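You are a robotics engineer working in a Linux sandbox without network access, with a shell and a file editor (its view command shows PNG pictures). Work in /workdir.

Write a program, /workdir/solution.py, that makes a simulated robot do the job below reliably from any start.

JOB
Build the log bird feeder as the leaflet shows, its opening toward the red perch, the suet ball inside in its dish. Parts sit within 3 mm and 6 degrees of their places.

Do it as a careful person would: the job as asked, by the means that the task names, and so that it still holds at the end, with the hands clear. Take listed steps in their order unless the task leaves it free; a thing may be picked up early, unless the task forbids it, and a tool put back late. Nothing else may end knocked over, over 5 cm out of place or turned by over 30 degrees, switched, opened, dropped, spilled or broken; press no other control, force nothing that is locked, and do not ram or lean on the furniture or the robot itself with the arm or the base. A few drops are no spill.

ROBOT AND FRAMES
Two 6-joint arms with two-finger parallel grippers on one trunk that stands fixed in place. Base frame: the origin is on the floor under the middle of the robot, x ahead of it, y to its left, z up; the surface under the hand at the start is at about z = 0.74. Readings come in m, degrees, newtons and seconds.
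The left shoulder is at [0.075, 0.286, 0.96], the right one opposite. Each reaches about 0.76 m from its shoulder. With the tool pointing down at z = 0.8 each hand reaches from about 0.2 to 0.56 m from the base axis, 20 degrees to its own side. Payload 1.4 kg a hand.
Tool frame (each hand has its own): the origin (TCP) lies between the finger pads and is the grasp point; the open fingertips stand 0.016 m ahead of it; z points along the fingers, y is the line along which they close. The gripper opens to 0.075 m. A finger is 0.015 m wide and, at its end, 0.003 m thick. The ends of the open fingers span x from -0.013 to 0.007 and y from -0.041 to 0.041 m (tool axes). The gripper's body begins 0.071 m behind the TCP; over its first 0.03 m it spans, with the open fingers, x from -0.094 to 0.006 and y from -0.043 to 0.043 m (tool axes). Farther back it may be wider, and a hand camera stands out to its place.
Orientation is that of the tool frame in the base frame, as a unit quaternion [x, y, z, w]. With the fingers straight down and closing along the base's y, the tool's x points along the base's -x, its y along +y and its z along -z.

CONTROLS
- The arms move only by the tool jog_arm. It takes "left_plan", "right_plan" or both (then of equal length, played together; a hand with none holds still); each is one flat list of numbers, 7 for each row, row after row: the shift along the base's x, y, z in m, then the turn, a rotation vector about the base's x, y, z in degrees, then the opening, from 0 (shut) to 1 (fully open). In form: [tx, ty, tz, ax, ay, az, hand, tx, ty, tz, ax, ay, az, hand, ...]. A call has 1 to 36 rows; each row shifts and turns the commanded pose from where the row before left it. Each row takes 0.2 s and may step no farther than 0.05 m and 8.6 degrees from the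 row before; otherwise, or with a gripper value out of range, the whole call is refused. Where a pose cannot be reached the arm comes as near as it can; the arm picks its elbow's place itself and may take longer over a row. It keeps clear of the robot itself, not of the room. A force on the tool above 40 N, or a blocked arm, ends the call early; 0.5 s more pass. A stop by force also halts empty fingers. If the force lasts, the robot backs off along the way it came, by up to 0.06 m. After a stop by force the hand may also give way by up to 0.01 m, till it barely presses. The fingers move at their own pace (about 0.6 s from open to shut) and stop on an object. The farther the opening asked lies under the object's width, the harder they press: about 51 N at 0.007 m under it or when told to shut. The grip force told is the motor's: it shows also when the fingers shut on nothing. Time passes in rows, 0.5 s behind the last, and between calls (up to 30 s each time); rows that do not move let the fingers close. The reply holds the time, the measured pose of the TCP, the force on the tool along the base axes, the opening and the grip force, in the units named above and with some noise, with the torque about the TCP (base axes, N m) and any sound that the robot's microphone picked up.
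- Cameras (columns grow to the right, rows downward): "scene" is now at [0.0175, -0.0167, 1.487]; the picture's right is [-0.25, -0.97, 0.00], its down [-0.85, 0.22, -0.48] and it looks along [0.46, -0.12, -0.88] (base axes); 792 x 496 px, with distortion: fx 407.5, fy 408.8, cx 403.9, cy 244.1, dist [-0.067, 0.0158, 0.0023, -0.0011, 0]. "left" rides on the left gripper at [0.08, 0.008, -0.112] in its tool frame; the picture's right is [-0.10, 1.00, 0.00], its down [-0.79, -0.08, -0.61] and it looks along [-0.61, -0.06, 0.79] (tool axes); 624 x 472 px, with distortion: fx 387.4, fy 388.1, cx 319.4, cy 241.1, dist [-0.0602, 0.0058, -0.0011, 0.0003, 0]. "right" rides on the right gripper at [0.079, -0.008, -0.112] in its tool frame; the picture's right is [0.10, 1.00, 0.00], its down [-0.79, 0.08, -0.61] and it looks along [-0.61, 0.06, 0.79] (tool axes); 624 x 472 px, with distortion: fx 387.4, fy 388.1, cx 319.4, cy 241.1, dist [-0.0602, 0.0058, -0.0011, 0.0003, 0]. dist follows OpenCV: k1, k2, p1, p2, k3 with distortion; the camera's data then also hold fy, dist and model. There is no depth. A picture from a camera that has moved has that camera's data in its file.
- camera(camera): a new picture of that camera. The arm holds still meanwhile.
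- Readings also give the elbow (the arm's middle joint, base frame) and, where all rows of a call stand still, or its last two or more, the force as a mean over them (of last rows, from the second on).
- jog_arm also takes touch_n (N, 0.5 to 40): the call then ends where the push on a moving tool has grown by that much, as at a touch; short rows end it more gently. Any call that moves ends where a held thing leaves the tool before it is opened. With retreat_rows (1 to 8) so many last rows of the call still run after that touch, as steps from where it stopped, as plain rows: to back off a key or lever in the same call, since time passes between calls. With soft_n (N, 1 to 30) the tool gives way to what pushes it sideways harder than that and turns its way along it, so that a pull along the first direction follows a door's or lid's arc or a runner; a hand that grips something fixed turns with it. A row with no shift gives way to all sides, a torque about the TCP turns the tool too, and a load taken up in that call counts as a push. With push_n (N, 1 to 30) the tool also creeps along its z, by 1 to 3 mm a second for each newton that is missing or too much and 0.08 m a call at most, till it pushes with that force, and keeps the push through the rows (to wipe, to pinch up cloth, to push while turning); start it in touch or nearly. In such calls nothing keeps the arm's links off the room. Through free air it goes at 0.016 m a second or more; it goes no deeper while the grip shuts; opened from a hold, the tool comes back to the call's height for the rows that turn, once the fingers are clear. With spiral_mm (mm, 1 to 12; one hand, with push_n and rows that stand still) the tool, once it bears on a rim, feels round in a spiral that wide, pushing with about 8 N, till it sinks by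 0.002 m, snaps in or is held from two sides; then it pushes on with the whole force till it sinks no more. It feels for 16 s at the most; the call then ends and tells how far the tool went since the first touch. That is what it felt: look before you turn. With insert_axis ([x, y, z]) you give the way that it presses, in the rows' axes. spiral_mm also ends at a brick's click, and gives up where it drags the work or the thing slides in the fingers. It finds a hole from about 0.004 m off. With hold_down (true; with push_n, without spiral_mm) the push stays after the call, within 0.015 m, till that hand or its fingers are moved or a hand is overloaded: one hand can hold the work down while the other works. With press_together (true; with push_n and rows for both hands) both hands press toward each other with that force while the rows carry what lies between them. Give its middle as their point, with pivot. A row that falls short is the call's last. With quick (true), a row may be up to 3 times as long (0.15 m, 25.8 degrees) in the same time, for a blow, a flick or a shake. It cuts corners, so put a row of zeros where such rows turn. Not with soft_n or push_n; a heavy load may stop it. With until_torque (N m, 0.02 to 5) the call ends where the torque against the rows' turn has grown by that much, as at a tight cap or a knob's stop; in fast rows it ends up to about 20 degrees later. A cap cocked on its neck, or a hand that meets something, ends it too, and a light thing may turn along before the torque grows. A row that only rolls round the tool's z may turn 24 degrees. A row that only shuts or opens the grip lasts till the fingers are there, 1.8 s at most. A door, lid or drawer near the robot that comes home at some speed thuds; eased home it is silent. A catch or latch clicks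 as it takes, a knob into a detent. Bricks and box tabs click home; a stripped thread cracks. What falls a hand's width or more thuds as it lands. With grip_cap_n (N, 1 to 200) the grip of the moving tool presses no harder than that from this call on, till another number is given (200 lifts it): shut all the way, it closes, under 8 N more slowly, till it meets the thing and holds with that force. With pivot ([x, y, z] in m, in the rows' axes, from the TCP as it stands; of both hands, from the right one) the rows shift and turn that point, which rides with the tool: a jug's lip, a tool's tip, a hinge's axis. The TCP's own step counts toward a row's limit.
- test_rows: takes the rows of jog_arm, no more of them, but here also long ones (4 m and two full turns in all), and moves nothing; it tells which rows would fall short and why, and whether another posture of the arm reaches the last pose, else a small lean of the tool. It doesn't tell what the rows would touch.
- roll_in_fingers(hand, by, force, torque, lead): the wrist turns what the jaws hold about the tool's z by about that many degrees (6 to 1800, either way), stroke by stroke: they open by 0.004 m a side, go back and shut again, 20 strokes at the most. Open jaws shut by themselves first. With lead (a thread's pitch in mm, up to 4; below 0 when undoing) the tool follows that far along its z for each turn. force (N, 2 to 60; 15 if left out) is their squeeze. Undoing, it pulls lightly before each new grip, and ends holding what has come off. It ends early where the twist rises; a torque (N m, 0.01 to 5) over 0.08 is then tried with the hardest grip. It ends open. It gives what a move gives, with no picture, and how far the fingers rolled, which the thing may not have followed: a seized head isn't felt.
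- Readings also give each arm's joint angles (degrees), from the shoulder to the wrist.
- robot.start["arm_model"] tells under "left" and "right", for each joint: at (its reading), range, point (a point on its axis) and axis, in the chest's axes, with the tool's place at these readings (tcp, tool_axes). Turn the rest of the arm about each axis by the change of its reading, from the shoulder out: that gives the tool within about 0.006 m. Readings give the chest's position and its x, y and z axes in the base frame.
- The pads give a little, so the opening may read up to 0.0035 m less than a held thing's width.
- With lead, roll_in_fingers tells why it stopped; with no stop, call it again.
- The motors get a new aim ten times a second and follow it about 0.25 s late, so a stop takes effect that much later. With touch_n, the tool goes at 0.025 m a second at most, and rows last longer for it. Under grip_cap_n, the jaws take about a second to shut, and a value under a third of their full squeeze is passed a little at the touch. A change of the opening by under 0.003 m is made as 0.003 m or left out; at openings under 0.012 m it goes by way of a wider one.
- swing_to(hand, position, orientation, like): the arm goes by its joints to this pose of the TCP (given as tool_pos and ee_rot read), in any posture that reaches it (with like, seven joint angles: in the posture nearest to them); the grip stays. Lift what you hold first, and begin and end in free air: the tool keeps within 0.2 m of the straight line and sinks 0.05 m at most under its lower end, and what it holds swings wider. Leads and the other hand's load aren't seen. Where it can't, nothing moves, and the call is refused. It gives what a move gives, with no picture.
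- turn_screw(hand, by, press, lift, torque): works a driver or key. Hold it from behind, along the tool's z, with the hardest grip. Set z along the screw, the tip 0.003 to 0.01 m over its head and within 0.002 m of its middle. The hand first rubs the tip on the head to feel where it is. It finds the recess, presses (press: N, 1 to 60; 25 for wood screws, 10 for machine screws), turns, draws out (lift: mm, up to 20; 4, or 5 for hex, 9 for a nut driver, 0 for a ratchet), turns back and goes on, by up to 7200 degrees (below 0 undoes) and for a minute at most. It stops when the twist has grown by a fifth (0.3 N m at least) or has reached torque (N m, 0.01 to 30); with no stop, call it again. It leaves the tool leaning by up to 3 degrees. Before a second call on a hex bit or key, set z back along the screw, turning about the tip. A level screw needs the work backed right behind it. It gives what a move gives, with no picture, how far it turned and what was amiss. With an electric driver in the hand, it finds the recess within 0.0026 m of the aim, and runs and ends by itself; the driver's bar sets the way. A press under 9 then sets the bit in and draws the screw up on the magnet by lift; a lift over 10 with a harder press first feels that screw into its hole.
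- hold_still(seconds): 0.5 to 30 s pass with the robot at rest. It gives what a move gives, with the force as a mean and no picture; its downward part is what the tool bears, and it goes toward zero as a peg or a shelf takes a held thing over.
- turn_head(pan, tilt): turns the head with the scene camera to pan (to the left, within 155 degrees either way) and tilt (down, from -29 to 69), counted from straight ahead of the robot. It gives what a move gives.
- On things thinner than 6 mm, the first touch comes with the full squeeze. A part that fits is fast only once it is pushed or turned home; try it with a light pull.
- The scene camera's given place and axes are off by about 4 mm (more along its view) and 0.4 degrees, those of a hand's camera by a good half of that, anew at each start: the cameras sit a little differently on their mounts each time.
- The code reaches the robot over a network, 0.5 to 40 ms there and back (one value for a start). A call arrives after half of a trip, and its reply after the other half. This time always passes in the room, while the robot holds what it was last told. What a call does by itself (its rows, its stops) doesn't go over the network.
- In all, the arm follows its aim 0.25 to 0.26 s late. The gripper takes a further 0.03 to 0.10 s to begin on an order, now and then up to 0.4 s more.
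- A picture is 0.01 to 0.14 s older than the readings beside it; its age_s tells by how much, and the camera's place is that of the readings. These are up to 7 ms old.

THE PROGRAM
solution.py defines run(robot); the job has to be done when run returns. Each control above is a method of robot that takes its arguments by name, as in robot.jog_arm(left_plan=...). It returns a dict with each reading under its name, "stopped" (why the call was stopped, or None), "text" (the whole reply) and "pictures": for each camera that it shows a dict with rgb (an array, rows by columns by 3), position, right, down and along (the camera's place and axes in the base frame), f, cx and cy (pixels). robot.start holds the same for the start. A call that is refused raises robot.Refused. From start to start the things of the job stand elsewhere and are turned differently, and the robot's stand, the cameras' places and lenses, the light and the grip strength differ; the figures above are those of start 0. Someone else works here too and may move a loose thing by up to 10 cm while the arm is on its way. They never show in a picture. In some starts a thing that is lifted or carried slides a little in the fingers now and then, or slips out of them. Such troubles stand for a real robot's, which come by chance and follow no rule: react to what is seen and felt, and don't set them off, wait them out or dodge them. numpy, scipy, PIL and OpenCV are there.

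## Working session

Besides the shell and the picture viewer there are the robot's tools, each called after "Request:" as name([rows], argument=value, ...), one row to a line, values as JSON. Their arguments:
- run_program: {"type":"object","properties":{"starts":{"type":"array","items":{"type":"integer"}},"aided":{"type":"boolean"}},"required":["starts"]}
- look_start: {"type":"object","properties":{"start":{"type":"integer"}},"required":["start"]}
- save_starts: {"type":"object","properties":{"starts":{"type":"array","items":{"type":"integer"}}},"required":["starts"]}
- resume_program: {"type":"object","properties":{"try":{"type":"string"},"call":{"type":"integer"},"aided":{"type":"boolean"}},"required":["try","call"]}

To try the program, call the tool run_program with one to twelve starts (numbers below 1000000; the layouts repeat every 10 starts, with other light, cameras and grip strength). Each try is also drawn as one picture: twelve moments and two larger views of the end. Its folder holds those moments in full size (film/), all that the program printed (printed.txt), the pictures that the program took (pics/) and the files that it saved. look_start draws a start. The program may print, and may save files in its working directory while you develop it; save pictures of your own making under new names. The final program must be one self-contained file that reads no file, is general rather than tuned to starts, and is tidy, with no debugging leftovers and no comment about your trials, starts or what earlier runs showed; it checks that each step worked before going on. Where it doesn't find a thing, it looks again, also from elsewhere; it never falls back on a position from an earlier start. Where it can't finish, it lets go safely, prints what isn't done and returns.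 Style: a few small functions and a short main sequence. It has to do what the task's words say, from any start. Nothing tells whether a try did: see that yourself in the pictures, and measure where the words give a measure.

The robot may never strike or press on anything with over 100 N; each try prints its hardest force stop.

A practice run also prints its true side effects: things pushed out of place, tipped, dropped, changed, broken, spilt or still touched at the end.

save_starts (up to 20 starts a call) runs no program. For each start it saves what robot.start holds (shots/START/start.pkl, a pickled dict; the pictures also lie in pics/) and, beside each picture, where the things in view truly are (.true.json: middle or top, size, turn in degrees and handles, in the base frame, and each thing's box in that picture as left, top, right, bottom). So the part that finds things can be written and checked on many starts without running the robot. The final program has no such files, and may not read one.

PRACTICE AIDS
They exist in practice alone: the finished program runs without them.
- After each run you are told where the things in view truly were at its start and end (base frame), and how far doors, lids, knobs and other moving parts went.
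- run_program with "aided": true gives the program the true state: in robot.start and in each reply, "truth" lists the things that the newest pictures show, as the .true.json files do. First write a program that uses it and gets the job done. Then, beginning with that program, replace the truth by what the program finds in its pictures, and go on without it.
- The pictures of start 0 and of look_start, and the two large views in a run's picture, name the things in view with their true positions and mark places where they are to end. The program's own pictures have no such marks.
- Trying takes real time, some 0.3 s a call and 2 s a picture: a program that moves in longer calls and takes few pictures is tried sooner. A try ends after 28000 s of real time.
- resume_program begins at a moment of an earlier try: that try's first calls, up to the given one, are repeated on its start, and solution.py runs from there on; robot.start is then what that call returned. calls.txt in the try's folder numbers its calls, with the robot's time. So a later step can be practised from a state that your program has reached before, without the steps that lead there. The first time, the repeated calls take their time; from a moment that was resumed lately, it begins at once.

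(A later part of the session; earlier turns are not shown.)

```bash
cd /workdir; cat src/d_vision.py src/dd_search.py
```

```text
# ---------------------------------------------------------------- fitting shapes to pictures

class Body:
    """A frame that may hang on a parent frame and may have a shape."""

    def __init__(self, local, kind=None, parent=None):
        self.local, self.kind, self.shape, self.parent = local, kind, SHAPES.get(kind), parent
        self.prior = None

    @property
    def world(self):
        return self.parent.world @ self.local if self.parent else self.local

    def chain(self):
        return [self] + (self.parent.chain() if self.parent else [])

    def attach(self, parent):
        self.local, self.parent = inverse(parent.world) @ self.world if parent else self.world, parent


class View:
    """A picture with its lens, the frame of its camera and the likely material of each pixel."""

    def __init__(self, picture, camera):
        self.camera = camera
        self.focal = np.array([picture["f"], picture.get("fy", picture["f"])])
        self.centre = np.array([picture["cx"], picture["cy"]])
        self.dist = np.array(picture.get("dist", np.zeros(5)), float)
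        self.rgb = cv2.GaussianBlur(np.asarray(picture["rgb"], np.float32), (0, 0), 0.6)
        self.size = np.array(self.rgb.shape[1::-1])
        self.chances = material_chances(self.rgb)

    def pixels(self, seen):
        """Pixels of points that are given in the camera's axes."""
        depth = np.maximum(seen[..., 2], 0.01)
        x, y = np.clip(seen[..., 0] / depth, -1.8, 1.8), np.clip(seen[..., 1] / depth, -1.8, 1.8)
        k1, k2, p1, p2, k3 = self.dist
        r2 = x * x + y * y
        gain = 1 + r2 * (k1 + r2 * (k2 + r2 * k3))
        return np.stack([x * gain + 2 * p1 * x * y + p2 * (r2 + 2 * x * x),
                         y * gain + 2 * p2 * x * y + p1 * (r2 + 2 * y * y)], -1) * self.focal + self.centre

    def project(self, points):
        return self.pixels(apply(inverse(self.camera.world), points))

    def rays(self, pixels):
        flat = cv2.undistortPoints(((pixels - self.centre) / self.focal)[:, None], np.eye(3), self.dist)[:, 0]
        return unit(np.c_[flat, np.ones(len(flat))]) @ self.camera.world[:3, :3].T

    def holds(self, pixels, margin=3):
        return ((pixels > margin) & (pixels < self.size - 1 - margin)).all(-1)

    def chance(self, pixels, material):
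        u, v = (np.clip(pixels[..., i] + 0.5, 0, self.size[i] - 1).astype(int) for i in (0, 1))
        return self.chances[v, u, material]

    def cast(self, rays, bodies):
        """Distance, material and index of the body (-1: the table) that each ray meets first."""
        eye = self.camera.world[:3, 3]
        distance = (TABLE_Z - eye[2]) / np.minimum(rays[:, 2], -1e-3)
        material, owner = np.full(len(rays), CLOTH), np.full(len(rays), -1)
        for i, body in enumerate(bodies):
            T = body.world
            d, m = body.shape.cast((eye - T[:3, 3]) @ T[:3, :3], rays @ T[:3, :3])
            hit = d < distance
            distance[hit], material[hit], owner[hit] = d[hit], m[hit], i
        return distance, material, owner


class Outline:
    """The edge points of some bodies that a view should show, with the material on either side."""

    def __init__(self, view, bodies, screens=()):
        self.view, self.bodies = view, bodies
        eye = view.camera.world[:3, 3]
        rows = np.vstack([self.facing(view, body, i) for i, body in enumerate(bodies)])
        self.keep(rows)
        points, along = self.placed()
        rays, far = unit(points - eye), length(points - eye)
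        out = unit(np.cross(along, rays)) / view.focal[0]
        probes = np.vstack([rays - 0.3 * out, rays - 2 * out, rays + 2 * out])
        distance, material, _ = (a.reshape(3, -1) for a in view.cast(probes, [*bodies, *screens]))
        clear = (distance > far - 2 * MM - 6 * far / view.focal[0]).all(0) & (material[1] == self.inner)
        clear &= self.rim | (material[2] == self.inner)
        self.keep(rows[clear])
        self.outer = material[2][clear]

    @staticmethod
    def facing(view, body, index):
        s, T = body.shape, body.world
        rays = unit(s.points - apply(inverse(T), view.camera.world[:3, 3]))
        front_a, front_b = (rays * s.face_a).sum(1) < 0, (rays * s.face_b).sum(1) < 0
        bend, rim = (s.face_a * s.face_b).sum(1), front_a != front_b
        corner, out = s.face_a + s.face_b, unit(np.cross(s.along, rays))
        sign = np.where((out * corner).sum(1) < 0, -1, 1)[:, None]
        rounded = np.where(rim[:, None], out * sign, unit(corner)) - corner / (1 + bend[:, None])
        use = (rim | (front_a & (bend < 0.7))) & view.holds(view.project(apply(T, s.points)))
        return np.c_[s.points + s.radius[:, None] * rounded, s.along * sign * np.linalg.det(T), s.spacing, s.material, rim,
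                     np.full(len(rim), index)][use]

    def keep(self, rows):
        self.points, self.along, self.spacing = rows[:, :3], rows[:, 3:6], rows[:, 6]
        self.inner, self.rim, self.owner = rows[:, 7].astype(int), rows[:, 8] > 0, rows[:, 9].astype(int)

    def placed(self):
        T = np.array([b.world for b in self.bodies])[self.owner]
        return (np.einsum("nij,nj->ni", T[:, :3, :3], self.points) + T[:, :3, 3],
                np.einsum("nij,nj->ni", T[:, :3, :3], self.along))

    def search(self, reach):
        """Looks across each edge point, up to reach pixels, for the picture's edge."""
        view, (points, along) = self.view, self.placed()
        at = view.project(points)
        run = view.project(points + along * self.spacing[:, None]) - at
        tangent = unit(run)
        self.normal = np.c_[tangent[:, 1], -tangent[:, 0]]
        steps = np.arange(-reach - 3, reach + 4)
        line = at[:, None] + steps[:, None] * self.normal[:, None]
        if not len(at):
            self.found, self.weight, self.extent = at, np.zeros(0), np.zeros(0)
            return
        colour = sum(cv2.remap(view.rgb, (line + k * tangent[:, None]).astype(np.float32), None, cv2.INTER_LINEAR,
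                               borderMode=cv2.BORDER_REPLICATE) for k in (-1, 0, 1)) / 3
        slope = length(colour[:, 2:] - colour[:, :-2])
        before, here, after = slope[:, 1:-3], slope[:, 2:-2], slope[:, 3:-1]
        own = view.chance(line, self.inner[:, None])
        inside, outside = np.maximum(own[:, :-6], own[:, 1:-5]), np.minimum(own[:, 6:], own[:, 5:-1])
        border = (self.inner != self.outer)[:, None]
        fitting = (0.1 + inside) * (0.1 + np.where(border, 1 - outside, outside)) / 1.21
        quality = here ** 2 / (here ** 2 + 14 ** 2) * fitting * (here >= before) * (here > after)
        rows = np.arange(len(at))
        best = (quality * here ** 0.5 * np.exp(-(steps[3:-3] / (reach + 1)) ** 2)).argmax(1)
        a, b, c = before[rows, best], here[rows, best], after[rows, best]
        fine = np.clip((c - a) / (2 * (2 * b - a - c) + 1e-6), -0.5, 0.5)
        self.found = at + (best - reach + fine)[:, None] * self.normal
        self.extent = np.minimum(length(run) / 6, 1) * np.where(border[:, 0], 1, np.where(self.rim, 0.4, 0.2))
        self.weight = quality[rows, best] * self.extent

    def misses(self):
        return ((self.found - self.view.project(self.placed()[0])) * self.normal).sum(1)

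    def jacobian(self, free):
        """How each edge point moves across its edge, in pixels, with the steps of the free bodies."""
        view, points = self.view, self.placed()[0]
        at = view.project(points)
        pull = np.stack([((view.project(points + e) - at) * self.normal).sum(1) for e in np.eye(3) * 1e-5], 1) / 1e-5
        blocks = []
        for body in free:
            T = body.world
            sign = np.array([int(body in b.chain()) for b in self.bodies])[self.owner] - (body in view.camera.chain())
            local = pull @ T[:3, :3] * sign[:, None]
            blocks += [local, np.cross((points - T[:3, 3]) @ T[:3, :3], local)]
        return np.hstack(blocks)

    def support(self, bodies):
        """The share of these bodies' edges that the picture bears out, and how much edge there is."""
        mine = np.isin(self.owner, [i for i, b in enumerate(self.bodies) if b in bodies])
        amount = self.extent[mine].sum()
        return (self.weight * (np.abs(self.misses()) < 1.3))[mine].sum() / (amount + 1e-6), amount


def fit(views, bodies, priors, reaches=(6, 3, 2), screens=()):
    """Moves the frames in priors {body: (local pose, covariance)} until the bodies' edges match the views."""
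    free = list(priors)
    stiffness = block_diag(*[np.linalg.inv(priors[b][1]) for b in free])
    for reach in reaches:
        outlines = [Outline(view, bodies, screens) for view in views]
        for scale in (reach / 2, reach / 3):
            for outline in outlines:
                outline.search(reach)
            J = np.vstack([o.jacobian(free) for o in outlines])
            miss = np.concatenate([o.misses() for o in outlines])
            trust = np.concatenate([o.weight for o in outlines]) / 0.7 ** 2
            strain = np.concatenate([offset(priors[b][0], b.local) for b in free])
            step = np.zeros(len(strain))
            for _ in range(5):
                weighted = J.T * (trust / (1 + ((miss - J @ step) / scale) ** 2))
                information = weighted @ J + stiffness
                step = np.linalg.solve(information, weighted @ miss - stiffness @ strain)
            for body, part in zip(free, step.reshape(-1, 6)):
                body.local = body.local @ nudge(part)
    doubt = np.linalg.inv(information)
    return outlines, {b: doubt[6 * i:6 * i + 6, 6 * i:6 * i + 6] for i, b in enumerate(free)}


def align_roughly(view, bodies, mover, covariance, screens=()):
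    """Searches widely for the step of one frame that lays the bodies' surfaces on pixels of their materials."""
    dice = np.random.default_rng(0)
    grid = np.mgrid[-60:view.size[0] + 60:7, -60:view.size[1]:7].reshape(2, -1).T.astype(float)
    rays = view.rays(grid)
    distance, material, owner = view.cast(rays, bodies)
    layout = material.reshape(len(np.unique(grid[:, 0])), -1).astype(np.uint8)
    close = cv2.morphologyEx(layout, cv2.MORPH_GRADIENT, np.ones((7, 7))).ravel() > 0
    hidden = view.cast(rays, screens)[0] < distance
    use = dice.permutation(np.flatnonzero(close & (distance < 1)))[:500]
    if len(use) < 20:
        return
    depth = np.where(owner < 0, 9, distance).reshape(layout.shape).astype(np.float32)
    depth = np.where(owner < 0, cv2.erode(depth, np.ones((9, 9))).ravel(), distance)
    points = view.camera.world[:3, 3] + rays[use] * depth[use, None]
    T, sign = mover.world, -1 if mover in view.camera.chain() else 1
    at = view.project(points)
    flow = np.array([view.project(apply(T @ nudge(sign * e) @ inverse(T), points)) - at for e in np.eye(6) * 1e-4])
    hidden = cv2.dilate(hidden.reshape(layout.shape).astype(np.uint8), np.ones((2, 2))) > 0
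    root = np.linalg.cholesky(covariance)
    best, cloud = np.zeros((1, 6)), np.eye(6) * 1.3 ** 2
    for count in (2500, 900, 600, 500, 400, 400):
        tries = np.vstack([best, best[dice.integers(len(best), size=count)]
                           + dice.multivariate_normal(np.zeros(6), cloud, count)])
        pixels = (at + np.tensordot(tries @ root.T, flow, 1) / 1e-4).astype(np.float32)
        u, v = (np.clip((pixels[..., i] + 63.5) / 7, 0, layout.shape[i] - 1).astype(int) for i in (0, 1))
        gain = np.where(view.holds(pixels) & ~hidden[u, v], np.log(0.1 + view.chance(pixels, material[use])), -0.6)
        best = tries[np.argsort((tries ** 2).sum(1) * 1.5 - gain.sum(1))[:25]]
        cloud = np.cov(best.T) * 0.5 + np.eye(6) * 1e-4
    mover.local = mover.local @ nudge(root @ best[0])
# ---------------------------------------------------------------- finding things on the table

def on_plane(view, pixels, height=0.0):
    eye, rays = view.camera.world[:3, 3], view.rays(np.asarray(pixels, float))
    return eye + rays * ((TABLE_Z + height - eye[2]) / np.minimum(rays[:, 2], -0.05))[:, None]


def cloth_outline(view):
    cloth = cv2.morphologyEx((view.chances[..., CLOTH] > 0.7).astype(np.uint8), cv2.MORPH_OPEN, np.ones((7, 7)))
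    return cv2.convexHull(np.argwhere(cloth.T).astype(np.int32))[:, 0]


class Search:
    """Finds things in a view by the pixels that their surfaces would cover; each pixel serves one thing only."""

    def __init__(self, view, known):
        self.view, self.known, self.dice = view, list(known), np.random.default_rng(0)
        self.gains = view.chances - 0.2 - 0.6 * view.chances[..., [CLOTH]]
        self.gains[[0, -1]] = self.gains[:, [0, -1]] = -0.05
        for body in known:
            self.strike(body)

    def keep_within(self, outline):
        self.gains[cv2.fillConvexPoly(np.zeros(self.gains.shape[:2], np.uint8), outline, 1) == 0] = -0.05

    def strike(self, body):
        corners = self.view.project(apply(body.world, body.shape.corners))
        low, high = (np.clip(c, 0, self.view.size).astype(int) for c in (corners.min(0) - 3, corners.max(0) + 4))
        if (high > low).all():
            pixels = np.mgrid[low[0]:high[0], low[1]:high[1]].T
            owner = self.view.cast(self.view.rays(pixels.reshape(-1, 2).astype(float)), [body])[2]
            covered = cv2.dilate((owner == 0).reshape(pixels.shape[:2]).astype(np.uint8), np.ones((3, 3)))
            self.gains[low[1]:high[1], low[0]:high[0]][covered > 0] = -0.05

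    def score(self, shape, T):
        """The gain of each pose, and the area that it shows."""
        seen = (inverse(self.view.camera.world) @ T).astype(np.float32)
        spots = apply(seen, shape.spots.astype(np.float32))
        toward = -(unit(spots.mean(1, keepdims=True)) @ seen[:, :3, :3])[:, 0]
        areas = np.maximum(toward @ shape.spot_normals.T, 0) * shape.spot_area / spots[..., 2] ** 2
        u, v = np.moveaxis(np.clip(self.view.pixels(spots) + 0.5, 0, self.view.size - 1).astype(int), -1, 0)
        return (self.gains[v, u, shape.spot_materials] * areas).sum(1), areas.sum(1)

    def guesses(self, kind, rest, near=None):
        """Gain, kind and pose of the best matches for a thing that rests in the given way."""
        shape, dice = SHAPES[kind], self.dice
        seeds = np.argwhere(cv2.blur(self.gains[..., shape.materials[0]], (3, 3)).T > 0.35)
        if len(seeds) < 5:
            return []
        middle, radius = apply(rest, shape.middle), length(shape.high - shape.low) / 2
        centred = shift(-middle[0], -middle[1]) @ rest
        pixels = dice.choice(seeds, 4000) if near is None else near + dice.normal(0, 3, (500, 2))
        tries = np.c_[on_plane(self.view, pixels, middle[2])[:, :2], dice.uniform(0, 360, len(pixels))][None]
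        for step, count in ((0.25, 60), (0.15, 60), (0.1, 40), (0.06, 25), (0.03, 15), (0.015, 15), (0, 15)):
            gain = self.score(shape, on_table(*tries.reshape(-1, 3).T) @ centred)[0].reshape(tries.shape[:2])
            order = np.argsort(-gain.max(0))[:count]
            best, gain = tries[gain.argmax(0)[order], order], gain.max(0)[order]
            scatter = dice.normal(size=(12, count, 3)) * dice.random((12, count, 3)) * [radius, radius, 1 / DEG] * step
            tries = np.vstack([best[None], best + scatter])
        apart = length((best[:, None] - best) / [0.008, 0.008, 10]) > 1
        return [(gain[i], kind, on_table(*best[i]) @ centred) for i in range(len(best)) if apart[i, :i].all()][:3]

    def judged(self, kind, T):
        """Fits a guess to the picture's edges and rates it."""
        body = Body(T, kind)
        outline = fit([self.view], [body], {body: (T, flat_spread(T, 8, 8))}, (4, 2), self.known)[0][0]
        (gain,), (area,) = self.score(body.shape, body.local[None])
        share = outline.support([body])[0]
        return gain * share * np.interp(T[2, 2], (-1, 0, 1), (0.6, 0.88, 1)), share > 0.35 and gain > 0.15 * area, body

    def find(self, kinds):
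        """Finds as many as it can of some things that share a colour."""
        kinds, found = list(kinds), []
        for _ in range(len(kinds) + 2):
            guesses = [guess for kind in dict.fromkeys(kinds) for guess in self.guesses(kind, np.eye(4))]
            if not guesses:
                break
            _, kind, T = max(guesses, key=lambda guess: guess[0])
            near = self.view.project(apply(T, SHAPES[kind].middle))
            guesses = [guess for guess in guesses if guess[1] == kind]
            guesses += [guess for kind in dict.fromkeys(kinds) for rest in rests(kind) for guess in self.guesses(kind, rest, near)[:1]]
            _, sure, body = max((self.judged(kind, T) for _, kind, T in guesses), key=lambda verdict: verdict[0])
            self.strike(body)
            if sure:
                kinds.remove(body.kind)
                found.append(body)
                self.known.append(body)
        return found


def rests(kind):
    """The ways in which a thing can lie on the table."""
    turns = {"stub": [("x", 90), ("y", 90)], "roof": [("x", 164), ("x", 211)], "dish": [("x", 180)], "turret": [("x", 87)],
             "ball": [], "base": [], "leaflet": []}.get(kind, [("x", 90)])
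    return [shift(z=-apply(T, SHAPES[kind].corners)[:, 2].min()) @ T for T in [np.eye(4), *(turn(*t) for t in turns)]]


def flat_spread(T, mm, degrees):
    """Covariance of a step that keeps a thing on the table."""
    axes = block_diag(T[:3, :3], T[:3, :3])
    return axes.T @ spread([mm, mm, 0.05], [0.03, 0.03, degrees]) @ axes
```

```bash
cd /workdir; cat src/e_kinematics.py src/f_arm.py
```

```text
# ---------------------------------------------------------------- kinematics (joint angles in radians, in batches)

UPPER_ARM, FOREARM, ELBOW_BEND = 0.264, math.hypot(0.245, 0.06), math.atan2(0.06, 0.245)
WRIST_LINK, WRIST_TO_TCP = 0.074, np.array([0.044, 0, 0.1663])
JOINT_LOW = np.array([-120, -60, 18, -86, -86, -116]) * DEG
JOINT_HIGH = np.array([120, 114, 160, 86, 86, 116]) * DEG
LINKS = [(shift(), 2), (shift(0.02), 1), (shift(z=UPPER_ARM) @ turn("y", -90), 1),
         (shift(0.245, 0, 0.06) @ turn("y", -90), 1), (shift(z=-WRIST_LINK), 0), (shift(), 2)]


def joint_frames(q):
    """The frames of the six joints and of the tool, seen from the shoulder."""
    T, frames = np.eye(4), []
    for (link, axis), angle in zip(LINKS, np.moveaxis(np.asarray(q), -1, 0)):
        i, j = (axis + 1) % 3, (axis + 2) % 3
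        R = np.tile(np.eye(4), (*np.shape(angle), 1, 1))
        R[..., i, i] = R[..., j, j] = np.cos(angle)
        R[..., j, i], R[..., i, j] = np.sin(angle), -np.sin(angle)
        T = T @ link @ R
        frames.append(T)
    return frames + [T @ DOWN @ pose(WRIST_TO_TCP)]


def forward(q):
    return joint_frames(q)[-1]


def backward(T):
    """Joint angles for tool poses seen from the shoulder; the arm comes out stretched where they are out of reach."""
    x, y, z = np.moveaxis(T[..., :3, 3] - T[..., :3, :3] @ WRIST_TO_TCP, -1, 0)
    swing = np.arctan2(y, x)
    c, s = np.cos(swing)[..., None], np.sin(swing)[..., None]
    M = T[..., :3, :3] @ DOWN[:3, :3]
    ahead, aside = c * M[..., 0, :] + s * M[..., 1, :], c * M[..., 1, :] - s * M[..., 0, :]
    pitch = np.arctan2(ahead[..., 2], M[..., 2, 2])
    out, up = np.hypot(x, y) - 0.02 + WRIST_LINK * np.sin(pitch), z + WRIST_LINK * np.cos(pitch)
    cosine = (out ** 2 + up ** 2 - UPPER_ARM ** 2 - FOREARM ** 2) / (2 * UPPER_ARM * FOREARM)
    bend = np.arccos(np.clip(cosine, -1, math.cos(5 * DEG)))
    lift = np.arctan2(out, up) - np.arctan2(FOREARM * np.sin(bend), UPPER_ARM + FOREARM * cosine)
    return np.stack([swing, lift, bend + ELBOW_BEND, pitch + math.pi - lift - bend - ELBOW_BEND,
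                     np.arcsin(np.clip(-aside[..., 2], -1, 1)), np.arctan2(aside[..., 0], aside[..., 1])], -1)


def jacobian(q):
    """The tool's step, in its own axes, for each joint's turn."""
    *frames, tool = joint_frames(q)
    axes = np.array([F[:3, axis] for F, (_, axis) in zip(frames, LINKS)])
    levers = np.array([tool[:3, 3] - F[:3, 3] for F in frames])
    return np.c_[np.cross(axes, levers) @ tool[:3, :3], axes @ tool[:3, :3]].T


def weight_levers(q):
    """The lever (m) that the hand's weight has about each joint."""
    *frames, tool = joint_frames(q)
    middle = tool[..., :3, :] @ [-0.035, 0, -0.1, 1]
    return np.stack([np.cross(middle - F[..., :3, 3], F[..., :3, axis])[..., 2]
                     for F, (_, axis) in zip(frames, LINKS)], -1)
# ---------------------------------------------------------------- one arm

MOUNTS = {side: nudge(np.r_[np.multiply(place, MM), np.multiply(lean, DEG)]) for side, place, lean in (
    ("left", (79.45, 7.85, -111.88), (-28.44, -31.35, 91.77)),
    ("right", (80.54, -8.78, -111.35), (-30.57, -27.72, 81.09)))}
FULL_OPENING = 0.075
PINCH = shift(0.001, 0, 0.008)
JOINT_FRICTION = np.array([0.1, 0.3, 0.3, 0.5, 0.6, 0.45]) * DEG

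# How far the true arm may be from its readings: the shoulder's place, each joint's zero, its sag and its play
# under the hand's weight, the tool's place, and a rest that holds for nearby postures only.
ERROR_SIZES = np.sqrt(np.r_[spread(10, 1).diagonal(), (np.array([1.5, 1.5, 2, 3.5, 3, 3]) * DEG) ** 2,
                            (np.array([0.01, 1.5, 2, 4, 4, 4]) * DEG) ** 2,
                            (np.array([0.01, 0.01, 0.01, 0.5, 0.5, 0.4]) * DEG) ** 2,
                            spread(1.5, 0.4).diagonal(), spread(1.5, 0.45).diagonal()])


class Trouble(Exception):
    """A step did not go as planned."""


def camera_pose(picture):
    axes = np.array([picture[name] for name in ("right", "down", "along")]).T
    return pose(picture["position"], Rotation.from_matrix(axes).as_matrix())


class Arm:
    """Moves one arm by joint angles and learns from its camera where the hand truly is."""

    def __init__(self, robot, side):
        self.robot, self.side = robot, side
        self.shoulder = shift(0.06, 0.3 * SIDE[side], robot.start["chest position"][2])
        self.errors, self.doubt = np.zeros((6, 6)), np.diag(ERROR_SIZES ** 2)
        self.forearm, self.wrist, self.hand = (Body(np.eye(4), kind) for kind in ("forearm", "wrist", "palm"))
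        self.camera = Body(MOUNTS[side], None, self.hand)
        self.fingers = [Body(np.eye(4), "finger", self.hand) for _ in range(2)]
        self.bodies = [self.forearm, self.wrist, self.hand, *self.fingers]
        self.pinch = Body(PINCH, None, self.hand)
        self.held, self.grip, self.lag = None, FULL_OPENING, JOINT_FRICTION
        self.read(robot.start)
        self.aim = self.seen_at = self.q

    def read(self, reply):
        tool = pose(reply[self.side + "_tool_pos"], Rotation.from_quat(reply[self.side + "_ee_rot"]).as_matrix())
        self.q, self.opening = backward(inverse(self.shoulder) @ tool), reply[self.side + "_opening"]
        self.force = np.array(reply[self.side + "_wrist_force"])
        self.forearm.local, self.wrist.local, self.hand.local = self.links_at(self.q)
        for finger, sign in zip(self.fingers, (1, -1)):
            finger.local = np.diag([1, sign, 1, 1]) @ shift(y=self.opening / 2)

    def loads(self, q):
        levers = weight_levers(q)
        return np.stack([np.ones_like(levers), levers, np.tanh(levers / 0.008)], -2)

    def links_at(self, q):
        """The true poses of forearm, wrist and tool at these readings."""
        frames = joint_frames(q + (self.loads(q) * self.errors[1:4]).sum(-2))
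        return self.shoulder @ nudge(self.errors[0]) @ [frames[2], frames[3], frames[6] @ nudge(self.errors[4:].sum(0))]

    def tool_at(self, q):
        return self.links_at(q)[2]

    def true_angles(self, T):
        return backward(inverse(self.shoulder @ nudge(self.errors[0])) @ T @ inverse(nudge(self.errors[4:].sum(0))))

    def angles_for(self, T):
        """The readings at which the tool truly has these poses, or comes near them."""
        q = self.true_angles(T)
        return np.clip(q - (self.loads(q - self.errors[1]) * self.errors[1:4]).sum(-2), JOINT_LOW, JOINT_HIGH)

    def sensitivity(self):
        T, J = forward(self.q), jacobian(self.q)
        back = T[:3, :3].T
        carried = np.block([[back, back @ np.cross(T[:3, 3], np.eye(3))], [0 * back, back]])
        return np.hstack([carried, *(J * load for load in self.loads(self.q)), np.eye(6), np.eye(6)])

    def expect(self):
        """The pose that the hand should have now, and its covariance."""
        kept = np.r_[np.ones(30), np.full(6, 0.9 * math.exp(-length(self.q - self.seen_at) / 0.6))]
        self.errors[5] *= kept[-1]
        self.doubt = self.doubt * np.outer(kept, kept) + np.diag((1 - kept ** 2) * ERROR_SIZES ** 2)
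        self.seen_at, self.hand.local, H = self.q, self.tool_at(self.q), self.sensitivity()
        return self.hand.local, H @ self.doubt @ H.T

    def learn(self, doubt):
        """Takes over the hand's pose as a fit has left it."""
        H, seen = self.sensitivity(), self.hand.local
        before = H @ self.doubt @ H.T
        gain = self.doubt @ H.T @ np.linalg.inv(before)
        for _ in range(3):
            self.errors += (gain @ offset(self.tool_at(self.q), seen)).reshape(6, 6)
        self.doubt -= gain @ (before - doubt) @ gain.T

    def held_pose(self):
        return self.pinch.local @ self.held.local

    def picture(self):
        picture = self.robot.camera(camera=self.side)["pictures"][self.side]
        self.q = backward(inverse(self.shoulder) @ camera_pose(picture) @ inverse(MOUNTS[self.side]))
        return View(picture, self.camera)

    def find_fingers(self):
        """Measures how the camera sits on its mount."""
        view = self.picture()
        view.chances[..., METAL] += view.chances[..., SLATE]
        fit([view], self.fingers, {self.camera: (MOUNTS[self.side], spread([1.5, 1.5, 3], 0.25))}, (20, 10, 5, 3), [self.hand])

    def follow(self, path, pace=1.0, **options):
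        """Goes straight from one set of joint angles to the next, at that share of the greatest speed."""
        rows = []
        for (a, b), share in zip(itertools.pairwise([self.aim, *path]), np.broadcast_to(pace, len(path))):
            fine = self.steps(a, b, 20)
            most = max(length(fine[:, :3]).max() / 0.045, length(fine[:, 3:]).max() / 8, np.abs(b - a).max() / 4)
            rows += list(self.steps(a, b, max(1, math.ceil(20 * most / share))))
        self.aim = path[-1]
        for part in np.array_split(np.c_[rows, np.full(len(rows), self.grip / FULL_OPENING)], math.ceil(len(rows) / 36)):
            reply = self.robot.jog_arm(**{self.side + "_plan": part.ravel().tolist()}, **options)
            self.read(reply)
            if reply["stopped"]:
                self.aim = self.q
                raise Trouble(f"the {self.side} arm stopped: {reply['stopped']}")

    @staticmethod
    def steps(a, b, count):
        T = forward(np.linspace(a, b, count + 1))
        turns = Rotation.from_matrix(T[1:, :3, :3] @ T[:-1, :3, :3].transpose(0, 2, 1))
        return np.c_[np.diff(T[:, :3, 3], axis=0), turns.as_rotvec(degrees=True)]

    def line(self, start, goal):
        step = offset(start, goal)
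        shares = np.linspace(0, 1, 2 + int(length(step[:3]) / 0.007))
        return self.angles_for(np.array([start @ nudge(step * share) for share in shares]))

    def glide(self, goal, start=None, via=(), pace=0.2):
        """Moves the tool straight. From a given start, all joints first take up their play, so the stroke repeats well."""
        q = self.line(self.hand.world if start is None else start, goal)
        moving = np.abs(q[-1] - q[0]) > 0.7 * JOINT_FRICTION
        self.lag = np.where(moving, np.sign(q[-1] - q[0]) * JOINT_FRICTION, self.lag)
        run_up = [] if start is None else [*via, q[0] - 2.5 * self.lag, q[0] - 2.5 * self.lag, q[0] + self.lag]
        self.follow([*run_up, *(q[1:] + self.lag)], [0.8] * len(run_up) + [pace] * (len(q) - 1))

    def set_grip(self, opening, **options):
        self.grip = min(opening, FULL_OPENING)
        self.follow([self.aim], **options)
```

```bash
cd /workdir; cat src/g_plan.py
```

```text
# ---------------------------------------------------------------- ways to hold the parts

Holds = namedtuple("Holds", "tools width cost")
PAD = np.array(box((-5, 1, 7), [0], (2, 8, 14))) * MM
ACROSS = {"x": turn("z", 90), "y": np.eye(4), "z": turn("x", 90)}

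# The axis along which the fingers close, the width there, and the box in which they may pinch (mm).
FACES = {
    "cross": [("y", 18, (-70, 0, 7), (70, 0, 25)), ("z", 32, (-28, -5, 16), (28, 5, 16))],
    "long": [("y", 18, (-90, 0, 7), (90, 0, 25)), ("z", 32, (-48, -5, 16), (48, 5, 16))],
    "stub": [("y", 18, (-25, 0, 7), (25, 0, 25)), ("x", 50, (0, -10, 3), (0, 10, 29)),
             ("z", 32, (16, -5, 16), (21, 5, 16)), ("z", 32, (-21, -5, 16), (-16, 5, 16))],
    "gable": [("y", 18, (-70, 0, 12), (70, 0, 34)), ("z", 49, (-1, -5, 24.5), (1, 5, 24.5))],
    "ridge": [("y", 14, (-105, 0, 12), (105, 0, 24)), ("z", 30, (-50, -5, 15), (50, 5, 15))],
    "roof": [("y", 12, (-95, -13, 16), (95, -13, 21)), ("z", 6, (78, -42, 3), (100, 42, 3)),
             ("z", 6, (-100, -42, 3), (-78, 42, 3))],
    "turret": [("y", 28, (-8, 0, 24), (8, 0, 38))],
    "dish": [("y", 54, (-3, 0, 16), (3, 0, 20))],
    "ball": [("y", 40, (-1, 0, 20), (1, 0, 21))],
}


def symmetries(kind):
    count = {"roof": 1, "turret": 4, "dish": 24, "ball": 24}.get(kind, 2)
    turns = turn("z", np.arange(count) * 360 / count)
    flipped = turns @ shift(z=0.032) @ turn("x", 180)
    return np.vstack([turns, flipped]) if kind in ("cross", "long", "stub") else turns


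def hold_cost(kind, tools, width):
    """Good holds are central, cover the pads, and leave the part in the camera's view and clear of the hand."""
    shape = SHAPES[kind]
    inside = shape.gaps(apply(tools, PAD).reshape(-1, 3)).min(1).reshape(len(tools), -1) < 0
    cover = np.ones(len(tools)) if kind in ("turret", "dish") else inside.mean(1)
    x, y, z = np.moveaxis(apply(inverse(tools), shape.points[::1 + len(shape.points) // 300]) / MM, -1, 0)
    under_finger = (z < 18) & (x < 12) & (x > -12 + 0.85 * (z - 16))
    struck = (z < -50) | (under_finger & (np.abs(y) > width / MM / 2 + 1.5))
    unseen = (x - 80 > -0.14 * (z + 112)).any(1)
    lever = length((tools @ PINCH)[:, :3, 3] - shape.middle)
    return np.where(struck.any(1) | (cover < 0.3), np.inf, 4 * (1 - cover) ** 2 + (lever / 0.06) ** 2 + 0.6 * unseen)


@functools.cache
def holds_of(kind, count=2500):
    dice, found = np.random.default_rng(0), []
    for axis, width, low, high in FACES[kind]:
        tools = (dice.choice(symmetries(kind), count) @ shift(*dice.uniform(low, high, (count, 3)).T * MM) @ ACROSS[axis]
                 @ turn("y", dice.uniform(0, 360, count)) @ turn("z", dice.choice([0, 180], count)) @ inverse(PINCH))
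        found.append((tools, np.full(count, width * MM), hold_cost(kind, tools, width * MM)))
    holds = Holds(*map(np.concatenate, zip(*found)))
    return cheapest(holds, holds.cost, len(holds.cost))


def cheapest(options, cost, count):
    """The possible options at a new cost; of too many, the cheaper ones and some others."""
    order = np.argsort(cost)[:np.isfinite(cost).sum()]
    if len(order) > count:
        order = order[np.unique((np.linspace(0, 0.85, count) ** 3 * (len(order) - count)).astype(int) + np.arange(count))]
    return type(options)(*(field[order] for field in options._replace(cost=cost)))


# ---------------------------------------------------------------- room to move

def thinned(points, spacing):
    kept, room = [], np.full(len(points), np.inf)
    while room.max() > spacing:
        kept.append(points[room.argmax()])
        room = np.minimum(room, length(points - kept[-1]))
    return np.array(kept)


FINGER_POINTS = np.vstack([SHAPES["finger"].corners, thinned(SHAPES["finger"].points[SHAPES["finger"].points[:, 2] > -0.03], 0.005),
                           thinned(SHAPES["finger"].points, 0.016)])
PALM_POINTS = thinned(np.vstack([SHAPES["palm"].corners, SHAPES["palm"].points]), 0.016)


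def hand_points(opening):
    finger = FINGER_POINTS + np.multiply.outer(opening / 2, [0, 1, 0])[..., None, :]
    return np.concatenate([finger, finger * [1, -1, 1], np.broadcast_to(PALM_POINTS, (*np.shape(opening), *PALM_POINTS.shape))], -2)


class Ground:
    """Height maps of the table and what stands on it, grown by three margins."""
    CELL, CORNER, SIZE, MARGINS = 0.002, np.array([-0.4, -1.1]), np.array([750, 1100]), (0.002, 0.006, 0.014)

    def __init__(self, table, bodies):
        x, y = np.ogrid[:self.SIZE[0], :self.SIZE[1]]
        x, y = x * self.CELL + self.CORNER[0], y * self.CELL + self.CORNER[1]
        (near, right), (far, left) = table.min(0), table.max(0)
        over_table = (x > max(near, 0.16)) & (x < far) & (y > right - 0.03) & (y < left + 0.03)
        height = np.where(over_table, 0, np.where(np.hypot(x - 0.06, np.abs(y) - 0.3) < 0.47, 0.9, 2)).astype(np.float32)
        for body in bodies:
            low, patch = self.patch(body.kind, body.world.tobytes())
            window = height[low[0]:low[0] + patch.shape[0], low[1]:low[1] + patch.shape[1]]
            np.maximum(window, patch, out=window)
        self.maps = []
        for margin in self.MARGINS:
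            brush = cv2.getStructuringElement(cv2.MORPH_ELLIPSE, (2 * round(margin / self.CELL) + 1,) * 2)
            self.maps.append(np.maximum(cv2.dilate(height, brush) + margin * 0.7, TABLE_Z + 0.002 + margin / 4))

    @classmethod
    def cells(cls, points):
        return np.clip((points[..., :2] - cls.CORNER) / cls.CELL + 0.5, 0, cls.SIZE - 1).astype(int)

    @classmethod
    @functools.lru_cache(100)
    def patch(cls, kind, placing):
        T, shape = np.frombuffer(placing).reshape(4, 4), SHAPES[kind]
        cells = cls.cells(apply(T, shape.corners))
        low, high = cells.min(0), cells.max(0) + 1
        grid = np.moveaxis(np.mgrid[low[0]:high[0], low[1]:high[1]], 0, -1) * cls.CELL + cls.CORNER - T[:2, 3]
        rays = np.c_[grid.reshape(-1, 2) / 50, np.full(grid.size // 2, -1)]
        distance = shape.cast(50 * T[2, :3], rays @ T[:3, :3])[0]
        return low, (T[2, 3] + 50 - distance).reshape(grid.shape[:2])

    def depths(self, points):
        """For each margin, how deep the deepest of each set of points lies in the ground."""
        cells = self.cells(points) @ [self.SIZE[1], 1]
        return np.array([(height.take(cells) - points[..., 2]).max(-1) for height in self.maps])

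    def crowding(self, points):
        tight, close, near = self.depths(points)
        return np.where(tight > 0, np.inf, 1.5 * np.clip(close / 0.006, 0, 1) + 0.4 * np.clip(near / 0.006, 0, 1))


def strain(arm, tools):
    """Grows as the arm nears full stretch or a joint's end."""
    q = arm.true_angles(tools)
    bent = np.minimum(q[..., 2], q[..., 2] - arm.errors[1, 2] + 2 * DEG) / DEG
    room = np.minimum(q - arm.errors[1] - JOINT_LOW, JOINT_HIGH - q + arm.errors[1]) / DEG
    room[..., 2] = np.where(bent < 90, 90, room[..., 2])
    cost = (np.maximum(48 - bent, 0) / 20) ** 2 + ((np.maximum(12 - room, 0) / 8) ** 2).sum(-1)
    return np.where((bent > 20) & (room > 1).all(-1), cost, np.inf)


def effort(arm, tools, opening, ground, rise=0.035):
    """The cost of coming down into these tool poses."""
    cost = strain(arm, tools)
    for chunk in np.array_split(np.argwhere(np.isfinite(cost)), 1 + np.isfinite(cost).sum() // 2000):
        at = tuple(chunk.T)
        cost[at] = np.maximum(cost[at], strain(arm, shift(z=rise) @ tools[at])) + 1 + tools[at][:, 2, 2]
        cost[at] += ground.crowding(apply(tools[at], hand_points(np.broadcast_to(opening, cost.shape)[at])))
    return cost


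def way_to(arm, goal, ground):
    """A short chain of postures that takes the arm, and what it holds, over everything to the goal."""
    points = hand_points(max(arm.grip, arm.opening))[::2]
    if arm.held:
        points = np.vstack([points, apply(arm.held_pose(), arm.held.shape.spots[:60])])

    def raised(q):
        high = np.r_[q[0], np.array([5, 88, 55, 0]) * DEG, q[5]]
        return np.array([q + share * (high - q) - [0, lift * DEG, 0, 0, 0, 0] for share, lift in (
            (0, 0), (0.15, 0), (0.3, 0), (0.6, 0), (1, 0), (0, 4), (0, 9), (0, 18), (0.25, 9), (0.5, 14))])

    def cost(a, b):
        _, wrist, tool = arm.links_at(np.linspace(a, b, 16 + int(np.abs(b - a).max() * 10)))
        tight, _, near = ground.depths(np.concatenate([apply(tool, points), apply(wrist, SHAPES["wrist"].corners)], -2))
        span = length((b - a) * [1, 1, 0.7, 0.5, 0.4, 0.3])
        return span * (1 + (3000 * np.maximum(tight, 0) + 200 * np.maximum(near + 0.015, 0)).mean(0))

    ups, downs = raised(arm.aim), raised(goal)
    total = cost(arm.aim, ups)[:, None] + cost(ups[:, None], downs) + cost(downs, goal)
    i, j = np.unravel_index(total.argmin(), total.shape)
    return [ups[i]] * bool(i) + [downs[j]] * bool(j) + [goal]


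# ---------------------------------------------------------------- planning a part's journey

Picks = namedtuple("Picks", "tools width cost approach opening")
Leg = namedtuple("Leg", "cost action arm hold target taker_hold", defaults=[None] * 5)
RELEASE_GAP = 0.009


def picks_of(part, arm, ground, skews=4):
    """The holds that an arm can take on a lying part, also with the fingers askew where it is far away."""
    holds, dice = holds_of(part.kind), np.random.default_rng(0)
    placed = part.world @ holds.tools
    index = np.repeat(np.flatnonzero((placed[:, 2, 2] < -0.35) & (np.abs(placed[:, 2, 1]) < 0.6)), skews + 2)
    lean, twist = dice.uniform(-1, 1, (2, len(index))) * [[35], [50]] * (np.arange(len(index)) % (skews + 2) > 1)
    lean, twist = lean * dice.random(len(index)) ** 2, twist * dice.random(len(index)) ** 0.5 * (part.kind != "dish")
    pinches = placed[index] @ PINCH
    level = unit(np.cross(pinches[:, :3, 1], [0, 0, 1])) * lean[:, None] * DEG
    pinches[:, :3, :3] = turn("z", twist)[:, :3, :3] @ Rotation.from_rotvec(level).as_matrix() @ pinches[:, :3, :3]
    gap = dice.uniform(8, 26, len(index)) + np.hypot(lean, twist) * dice.uniform(0.3, 1, len(index))
    opening, tools = np.minimum(holds.width[index] + gap * MM, FULL_OPENING), pinches @ inverse(PINCH)
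    cost = holds.cost[index] + effort(arm, tools, opening, ground) + 3 * (lean != 0) + (lean / 10) ** 2 + (twist / 15) ** 2
    return cheapest(Picks(holds.tools[index], holds.width[index], cost, inverse(part.world) @ tools, opening), cost, 300)


def seat_costs(kind, seat, arm, holds, ground):
    """For each hold the least cost of setting the part in its seat, and the part's pose for that."""
    leans = np.array([0, -2.5, 2.5, -5, 5, -8, 8] if kind in ("long", "ridge") else [0])
    poses = (seat @ shift(z=0.007) @ turn("x", leans)[:, None] @ shift(z=-0.007) @ symmetries(kind)).reshape(-1, 4, 4)
    cost = 1.5 * effort(arm, poses[:, None] @ holds.tools, holds.width + RELEASE_GAP, ground, 0.025)
    cost += np.repeat(np.abs(leans) / 2.5, len(symmetries(kind)))[:, None]
    cost += 2 * (1 + (poses[:, None] @ holds.tools @ arm.camera.local)[..., 2, 2]) ** 2
    return cost.min(0), poses[cost.argmin(0)]


def free_places(kind, ground, count=120):
    """Upright poses for a part on bare table within easy reach, with a cost for being hemmed in."""
    dice, shape = np.random.default_rng(0), SHAPES[kind]
    x, y = dice.uniform(0.24, 0.52, 3000), np.clip(dice.normal(0, dice.choice([0.06, 0.3], 3000)), -0.55, 0.55)
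    places = on_table(x, y, dice.uniform(0, 360, len(x)))
    rims = [apply(places, shape.spots * [1, 1, 0] + shape.spot_normals * [room, room, 0] + [0, 0, 0.01]) for room in (0.004, 0.025)]
    touching, hemmed = (ground.depths(rim)[2] > 0 for rim in rims)
    return places[~touching][:count], 0.5 * hemmed[~touching][:count]


def meeting_costs(arm, holds, meetings, ground):
    tools = meetings[:, None] @ holds.tools
    own_side = SIDE[arm.side] * apply(tools, [-WRIST_TO_TCP])[..., 0, 1]
    return effort(arm, tools, holds.width, ground, 0) + (np.maximum(0.12 - own_side, 0) / 0.04) ** 2


def clash_costs(first, second):
    """Grows as two hands on one part, or on their ways to it, come close to each other."""
    points = hand_points(np.minimum(second.width + 0.025, FULL_OPENING))[:, ::2]
    points = np.concatenate([points - [0, 0, back] for back in (0, 0.03, 0.06)], 1)
    gaps = []
    for tool, width in zip(first.tools, first.width):
        seen = apply(inverse(tool) @ second.tools, points).reshape(-1, 3)
        beside = np.c_[seen[:, 0], np.maximum(np.abs(seen[:, 1]) - width / 2 - 0.008, 0.002), seen[:, 2]]
        gap = np.minimum(SHAPES["palm"].gaps(seen).min(1) - 0.008, SHAPES["finger"].gaps(beside).min(1))
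        gaps.append(gap.reshape(len(points), -1).min(1))
    return np.where(np.greater(gaps, 0.005), (0.012 / np.maximum(gaps, 0.005)) ** 2, np.inf)


class Journey:
    """Chooses the next leg for a part: into its seat, onto a handier place on the table, or to the other hand."""

    def __init__(self, kind, seat, arms, ground):
        self.kind, self.seat, self.arms, self.ground = kind, seat, arms, ground

    def places(self):
        return free_places(self.kind, self.ground)

    @functools.cache
    def last_holds(self, arm):
        """The holds with which an arm can seat the part; without a seat, the good ones."""
        holds = holds_of(self.kind)
        holds = cheapest(holds, holds.cost, 24000 // len(symmetries(self.kind)))
        if self.seat is None:
            return cheapest(holds, np.where(holds.tools[:, 2, 2] < -0.8, holds.cost, np.inf), 40)
        return cheapest(holds, holds.cost + seat_costs(self.kind, self.seat, arm, holds, self.ground)[0], 40)

    def table_costs(self, arm, holds):
        """The cost of each place (and each way up, for logs) with each hold."""
        places, crowding = self.places
        ways = symmetries(self.kind)[::1 + len(symmetries(self.kind)) // 6]
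        cost = effort(arm, places[:, None, None] @ ways[:, None] @ holds.tools, holds.width + 0.016, self.ground)
        return cost.min(1) + crowding[:, None] + holds.cost, places[:, None] @ ways[cost.argmin(1)]

    def to_seat(self, arm, holds):
        if self.seat is None:
            return Leg(np.inf)
        cost, poses = seat_costs(self.kind, self.seat, arm, holds, self.ground)
        i = (cost + holds.cost).argmin()
        return Leg(cost[i] + holds.cost[i], "seat", arm, one_of(holds, i), poses[i])

    def onward_costs(self):
        return np.hstack([self.table_costs(arm, self.last_holds(arm))[0] for arm in self.arms]).min(1, initial=25)

    def to_table(self, arm, holds):
        holds = cheapest(holds, holds.cost, 30)
        cost, poses = self.table_costs(arm, holds)
        cost += 2 + self.onward_costs[:, None]
        place, i = np.unravel_index(cost.argmin(), cost.shape)
        return Leg(cost[place, i], "table", arm, one_of(holds, i), poses[place, i])

    def to_other_hand(self, arm, holds):
        taker, dice = next(other for other in self.arms if other is not arm), np.random.default_rng(0)
        holds, wanted = cheapest(holds, holds.cost, 30), self.last_holds(taker)
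        if not len(wanted.cost):
            wanted = Journey(self.kind, None, self.arms, self.ground).last_holds(taker)
            wanted = wanted._replace(cost=wanted.cost + 4 + self.onward_costs.min())
        meetings = shift(dice.uniform(0.34, 0.5, 500), 0, dice.uniform(0.9, 1.04, 500))
        meetings[:, :3, :3] = Rotation.random(500, 0).as_matrix()
        meetings = meetings @ pose(-SHAPES[self.kind].middle)
        cost = ((meeting_costs(arm, holds, meetings, self.ground) + holds.cost)[:, :, None] + clash_costs(holds, wanted)
                + (meeting_costs(taker, wanted, meetings, self.ground) + wanted.cost)[:, None] + 6)
        meeting, i, j = np.unravel_index(cost.argmin(), cost.shape)
        return Leg(cost[meeting, i, j], "hand", arm, one_of(holds, i), meetings[meeting], one_of(wanted, j))

    def next_leg(self, options):
        """The best leg from any of these (arm, holds)."""
        best = Leg(np.inf)
        for plan, good_enough in ((self.to_seat, 5), (self.to_table, 14), (self.to_other_hand, 0)):
            legs = [plan(arm, holds) for arm, holds in options if len(holds.cost)]
            best = min([best, *legs], key=lambda leg: leg.cost)
            if best.cost < good_enough:
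                break
        return best


def one_of(options, index):
    return type(options)(*(field[index] for field in options))


def in_house(x, y, z, yaw=0):
    return shift(x * MM, y * MM, z * MM) @ turn("z", yaw)


FRONT_ROOF = in_house(0, -35.75, 140.1) @ turn("x", ROOF_PITCH) @ shift(y=-0.015)

# The leaflet's steps: each part, its seat on the base (the perch is at -y) and how deep it engages (mm).
STEPS = [
    ("dish", in_house(0, 0, 22), 6), ("ball", in_house(0, 0, 33), 8),
    ("cross", in_house(-65, 0, 33, 90), 14), ("cross", in_house(65, 0, 33, 90), 14),
    ("long", in_house(0, 45, 51), 14), ("stub", in_house(-65, -45, 51), 14), ("stub", in_house(65, -45, 51), 14),
    ("cross", in_house(-65, 0, 69, 90), 14), ("cross", in_house(65, 0, 69, 90), 14),
    ("long", in_house(0, 45, 87), 14), ("long", in_house(0, -45, 87), 14),
    ("gable", in_house(-65, 0, 105, 90), 14), ("gable", in_house(65, 0, 105, 90), 14),
    ("ridge", in_house(0, 0, 138), 16),
    ("roof", turn("z", 180) @ FRONT_ROOF, 12), ("roof", FRONT_ROOF, 12),
    ("turret", in_house(0, 0, 168), 14),
]
```

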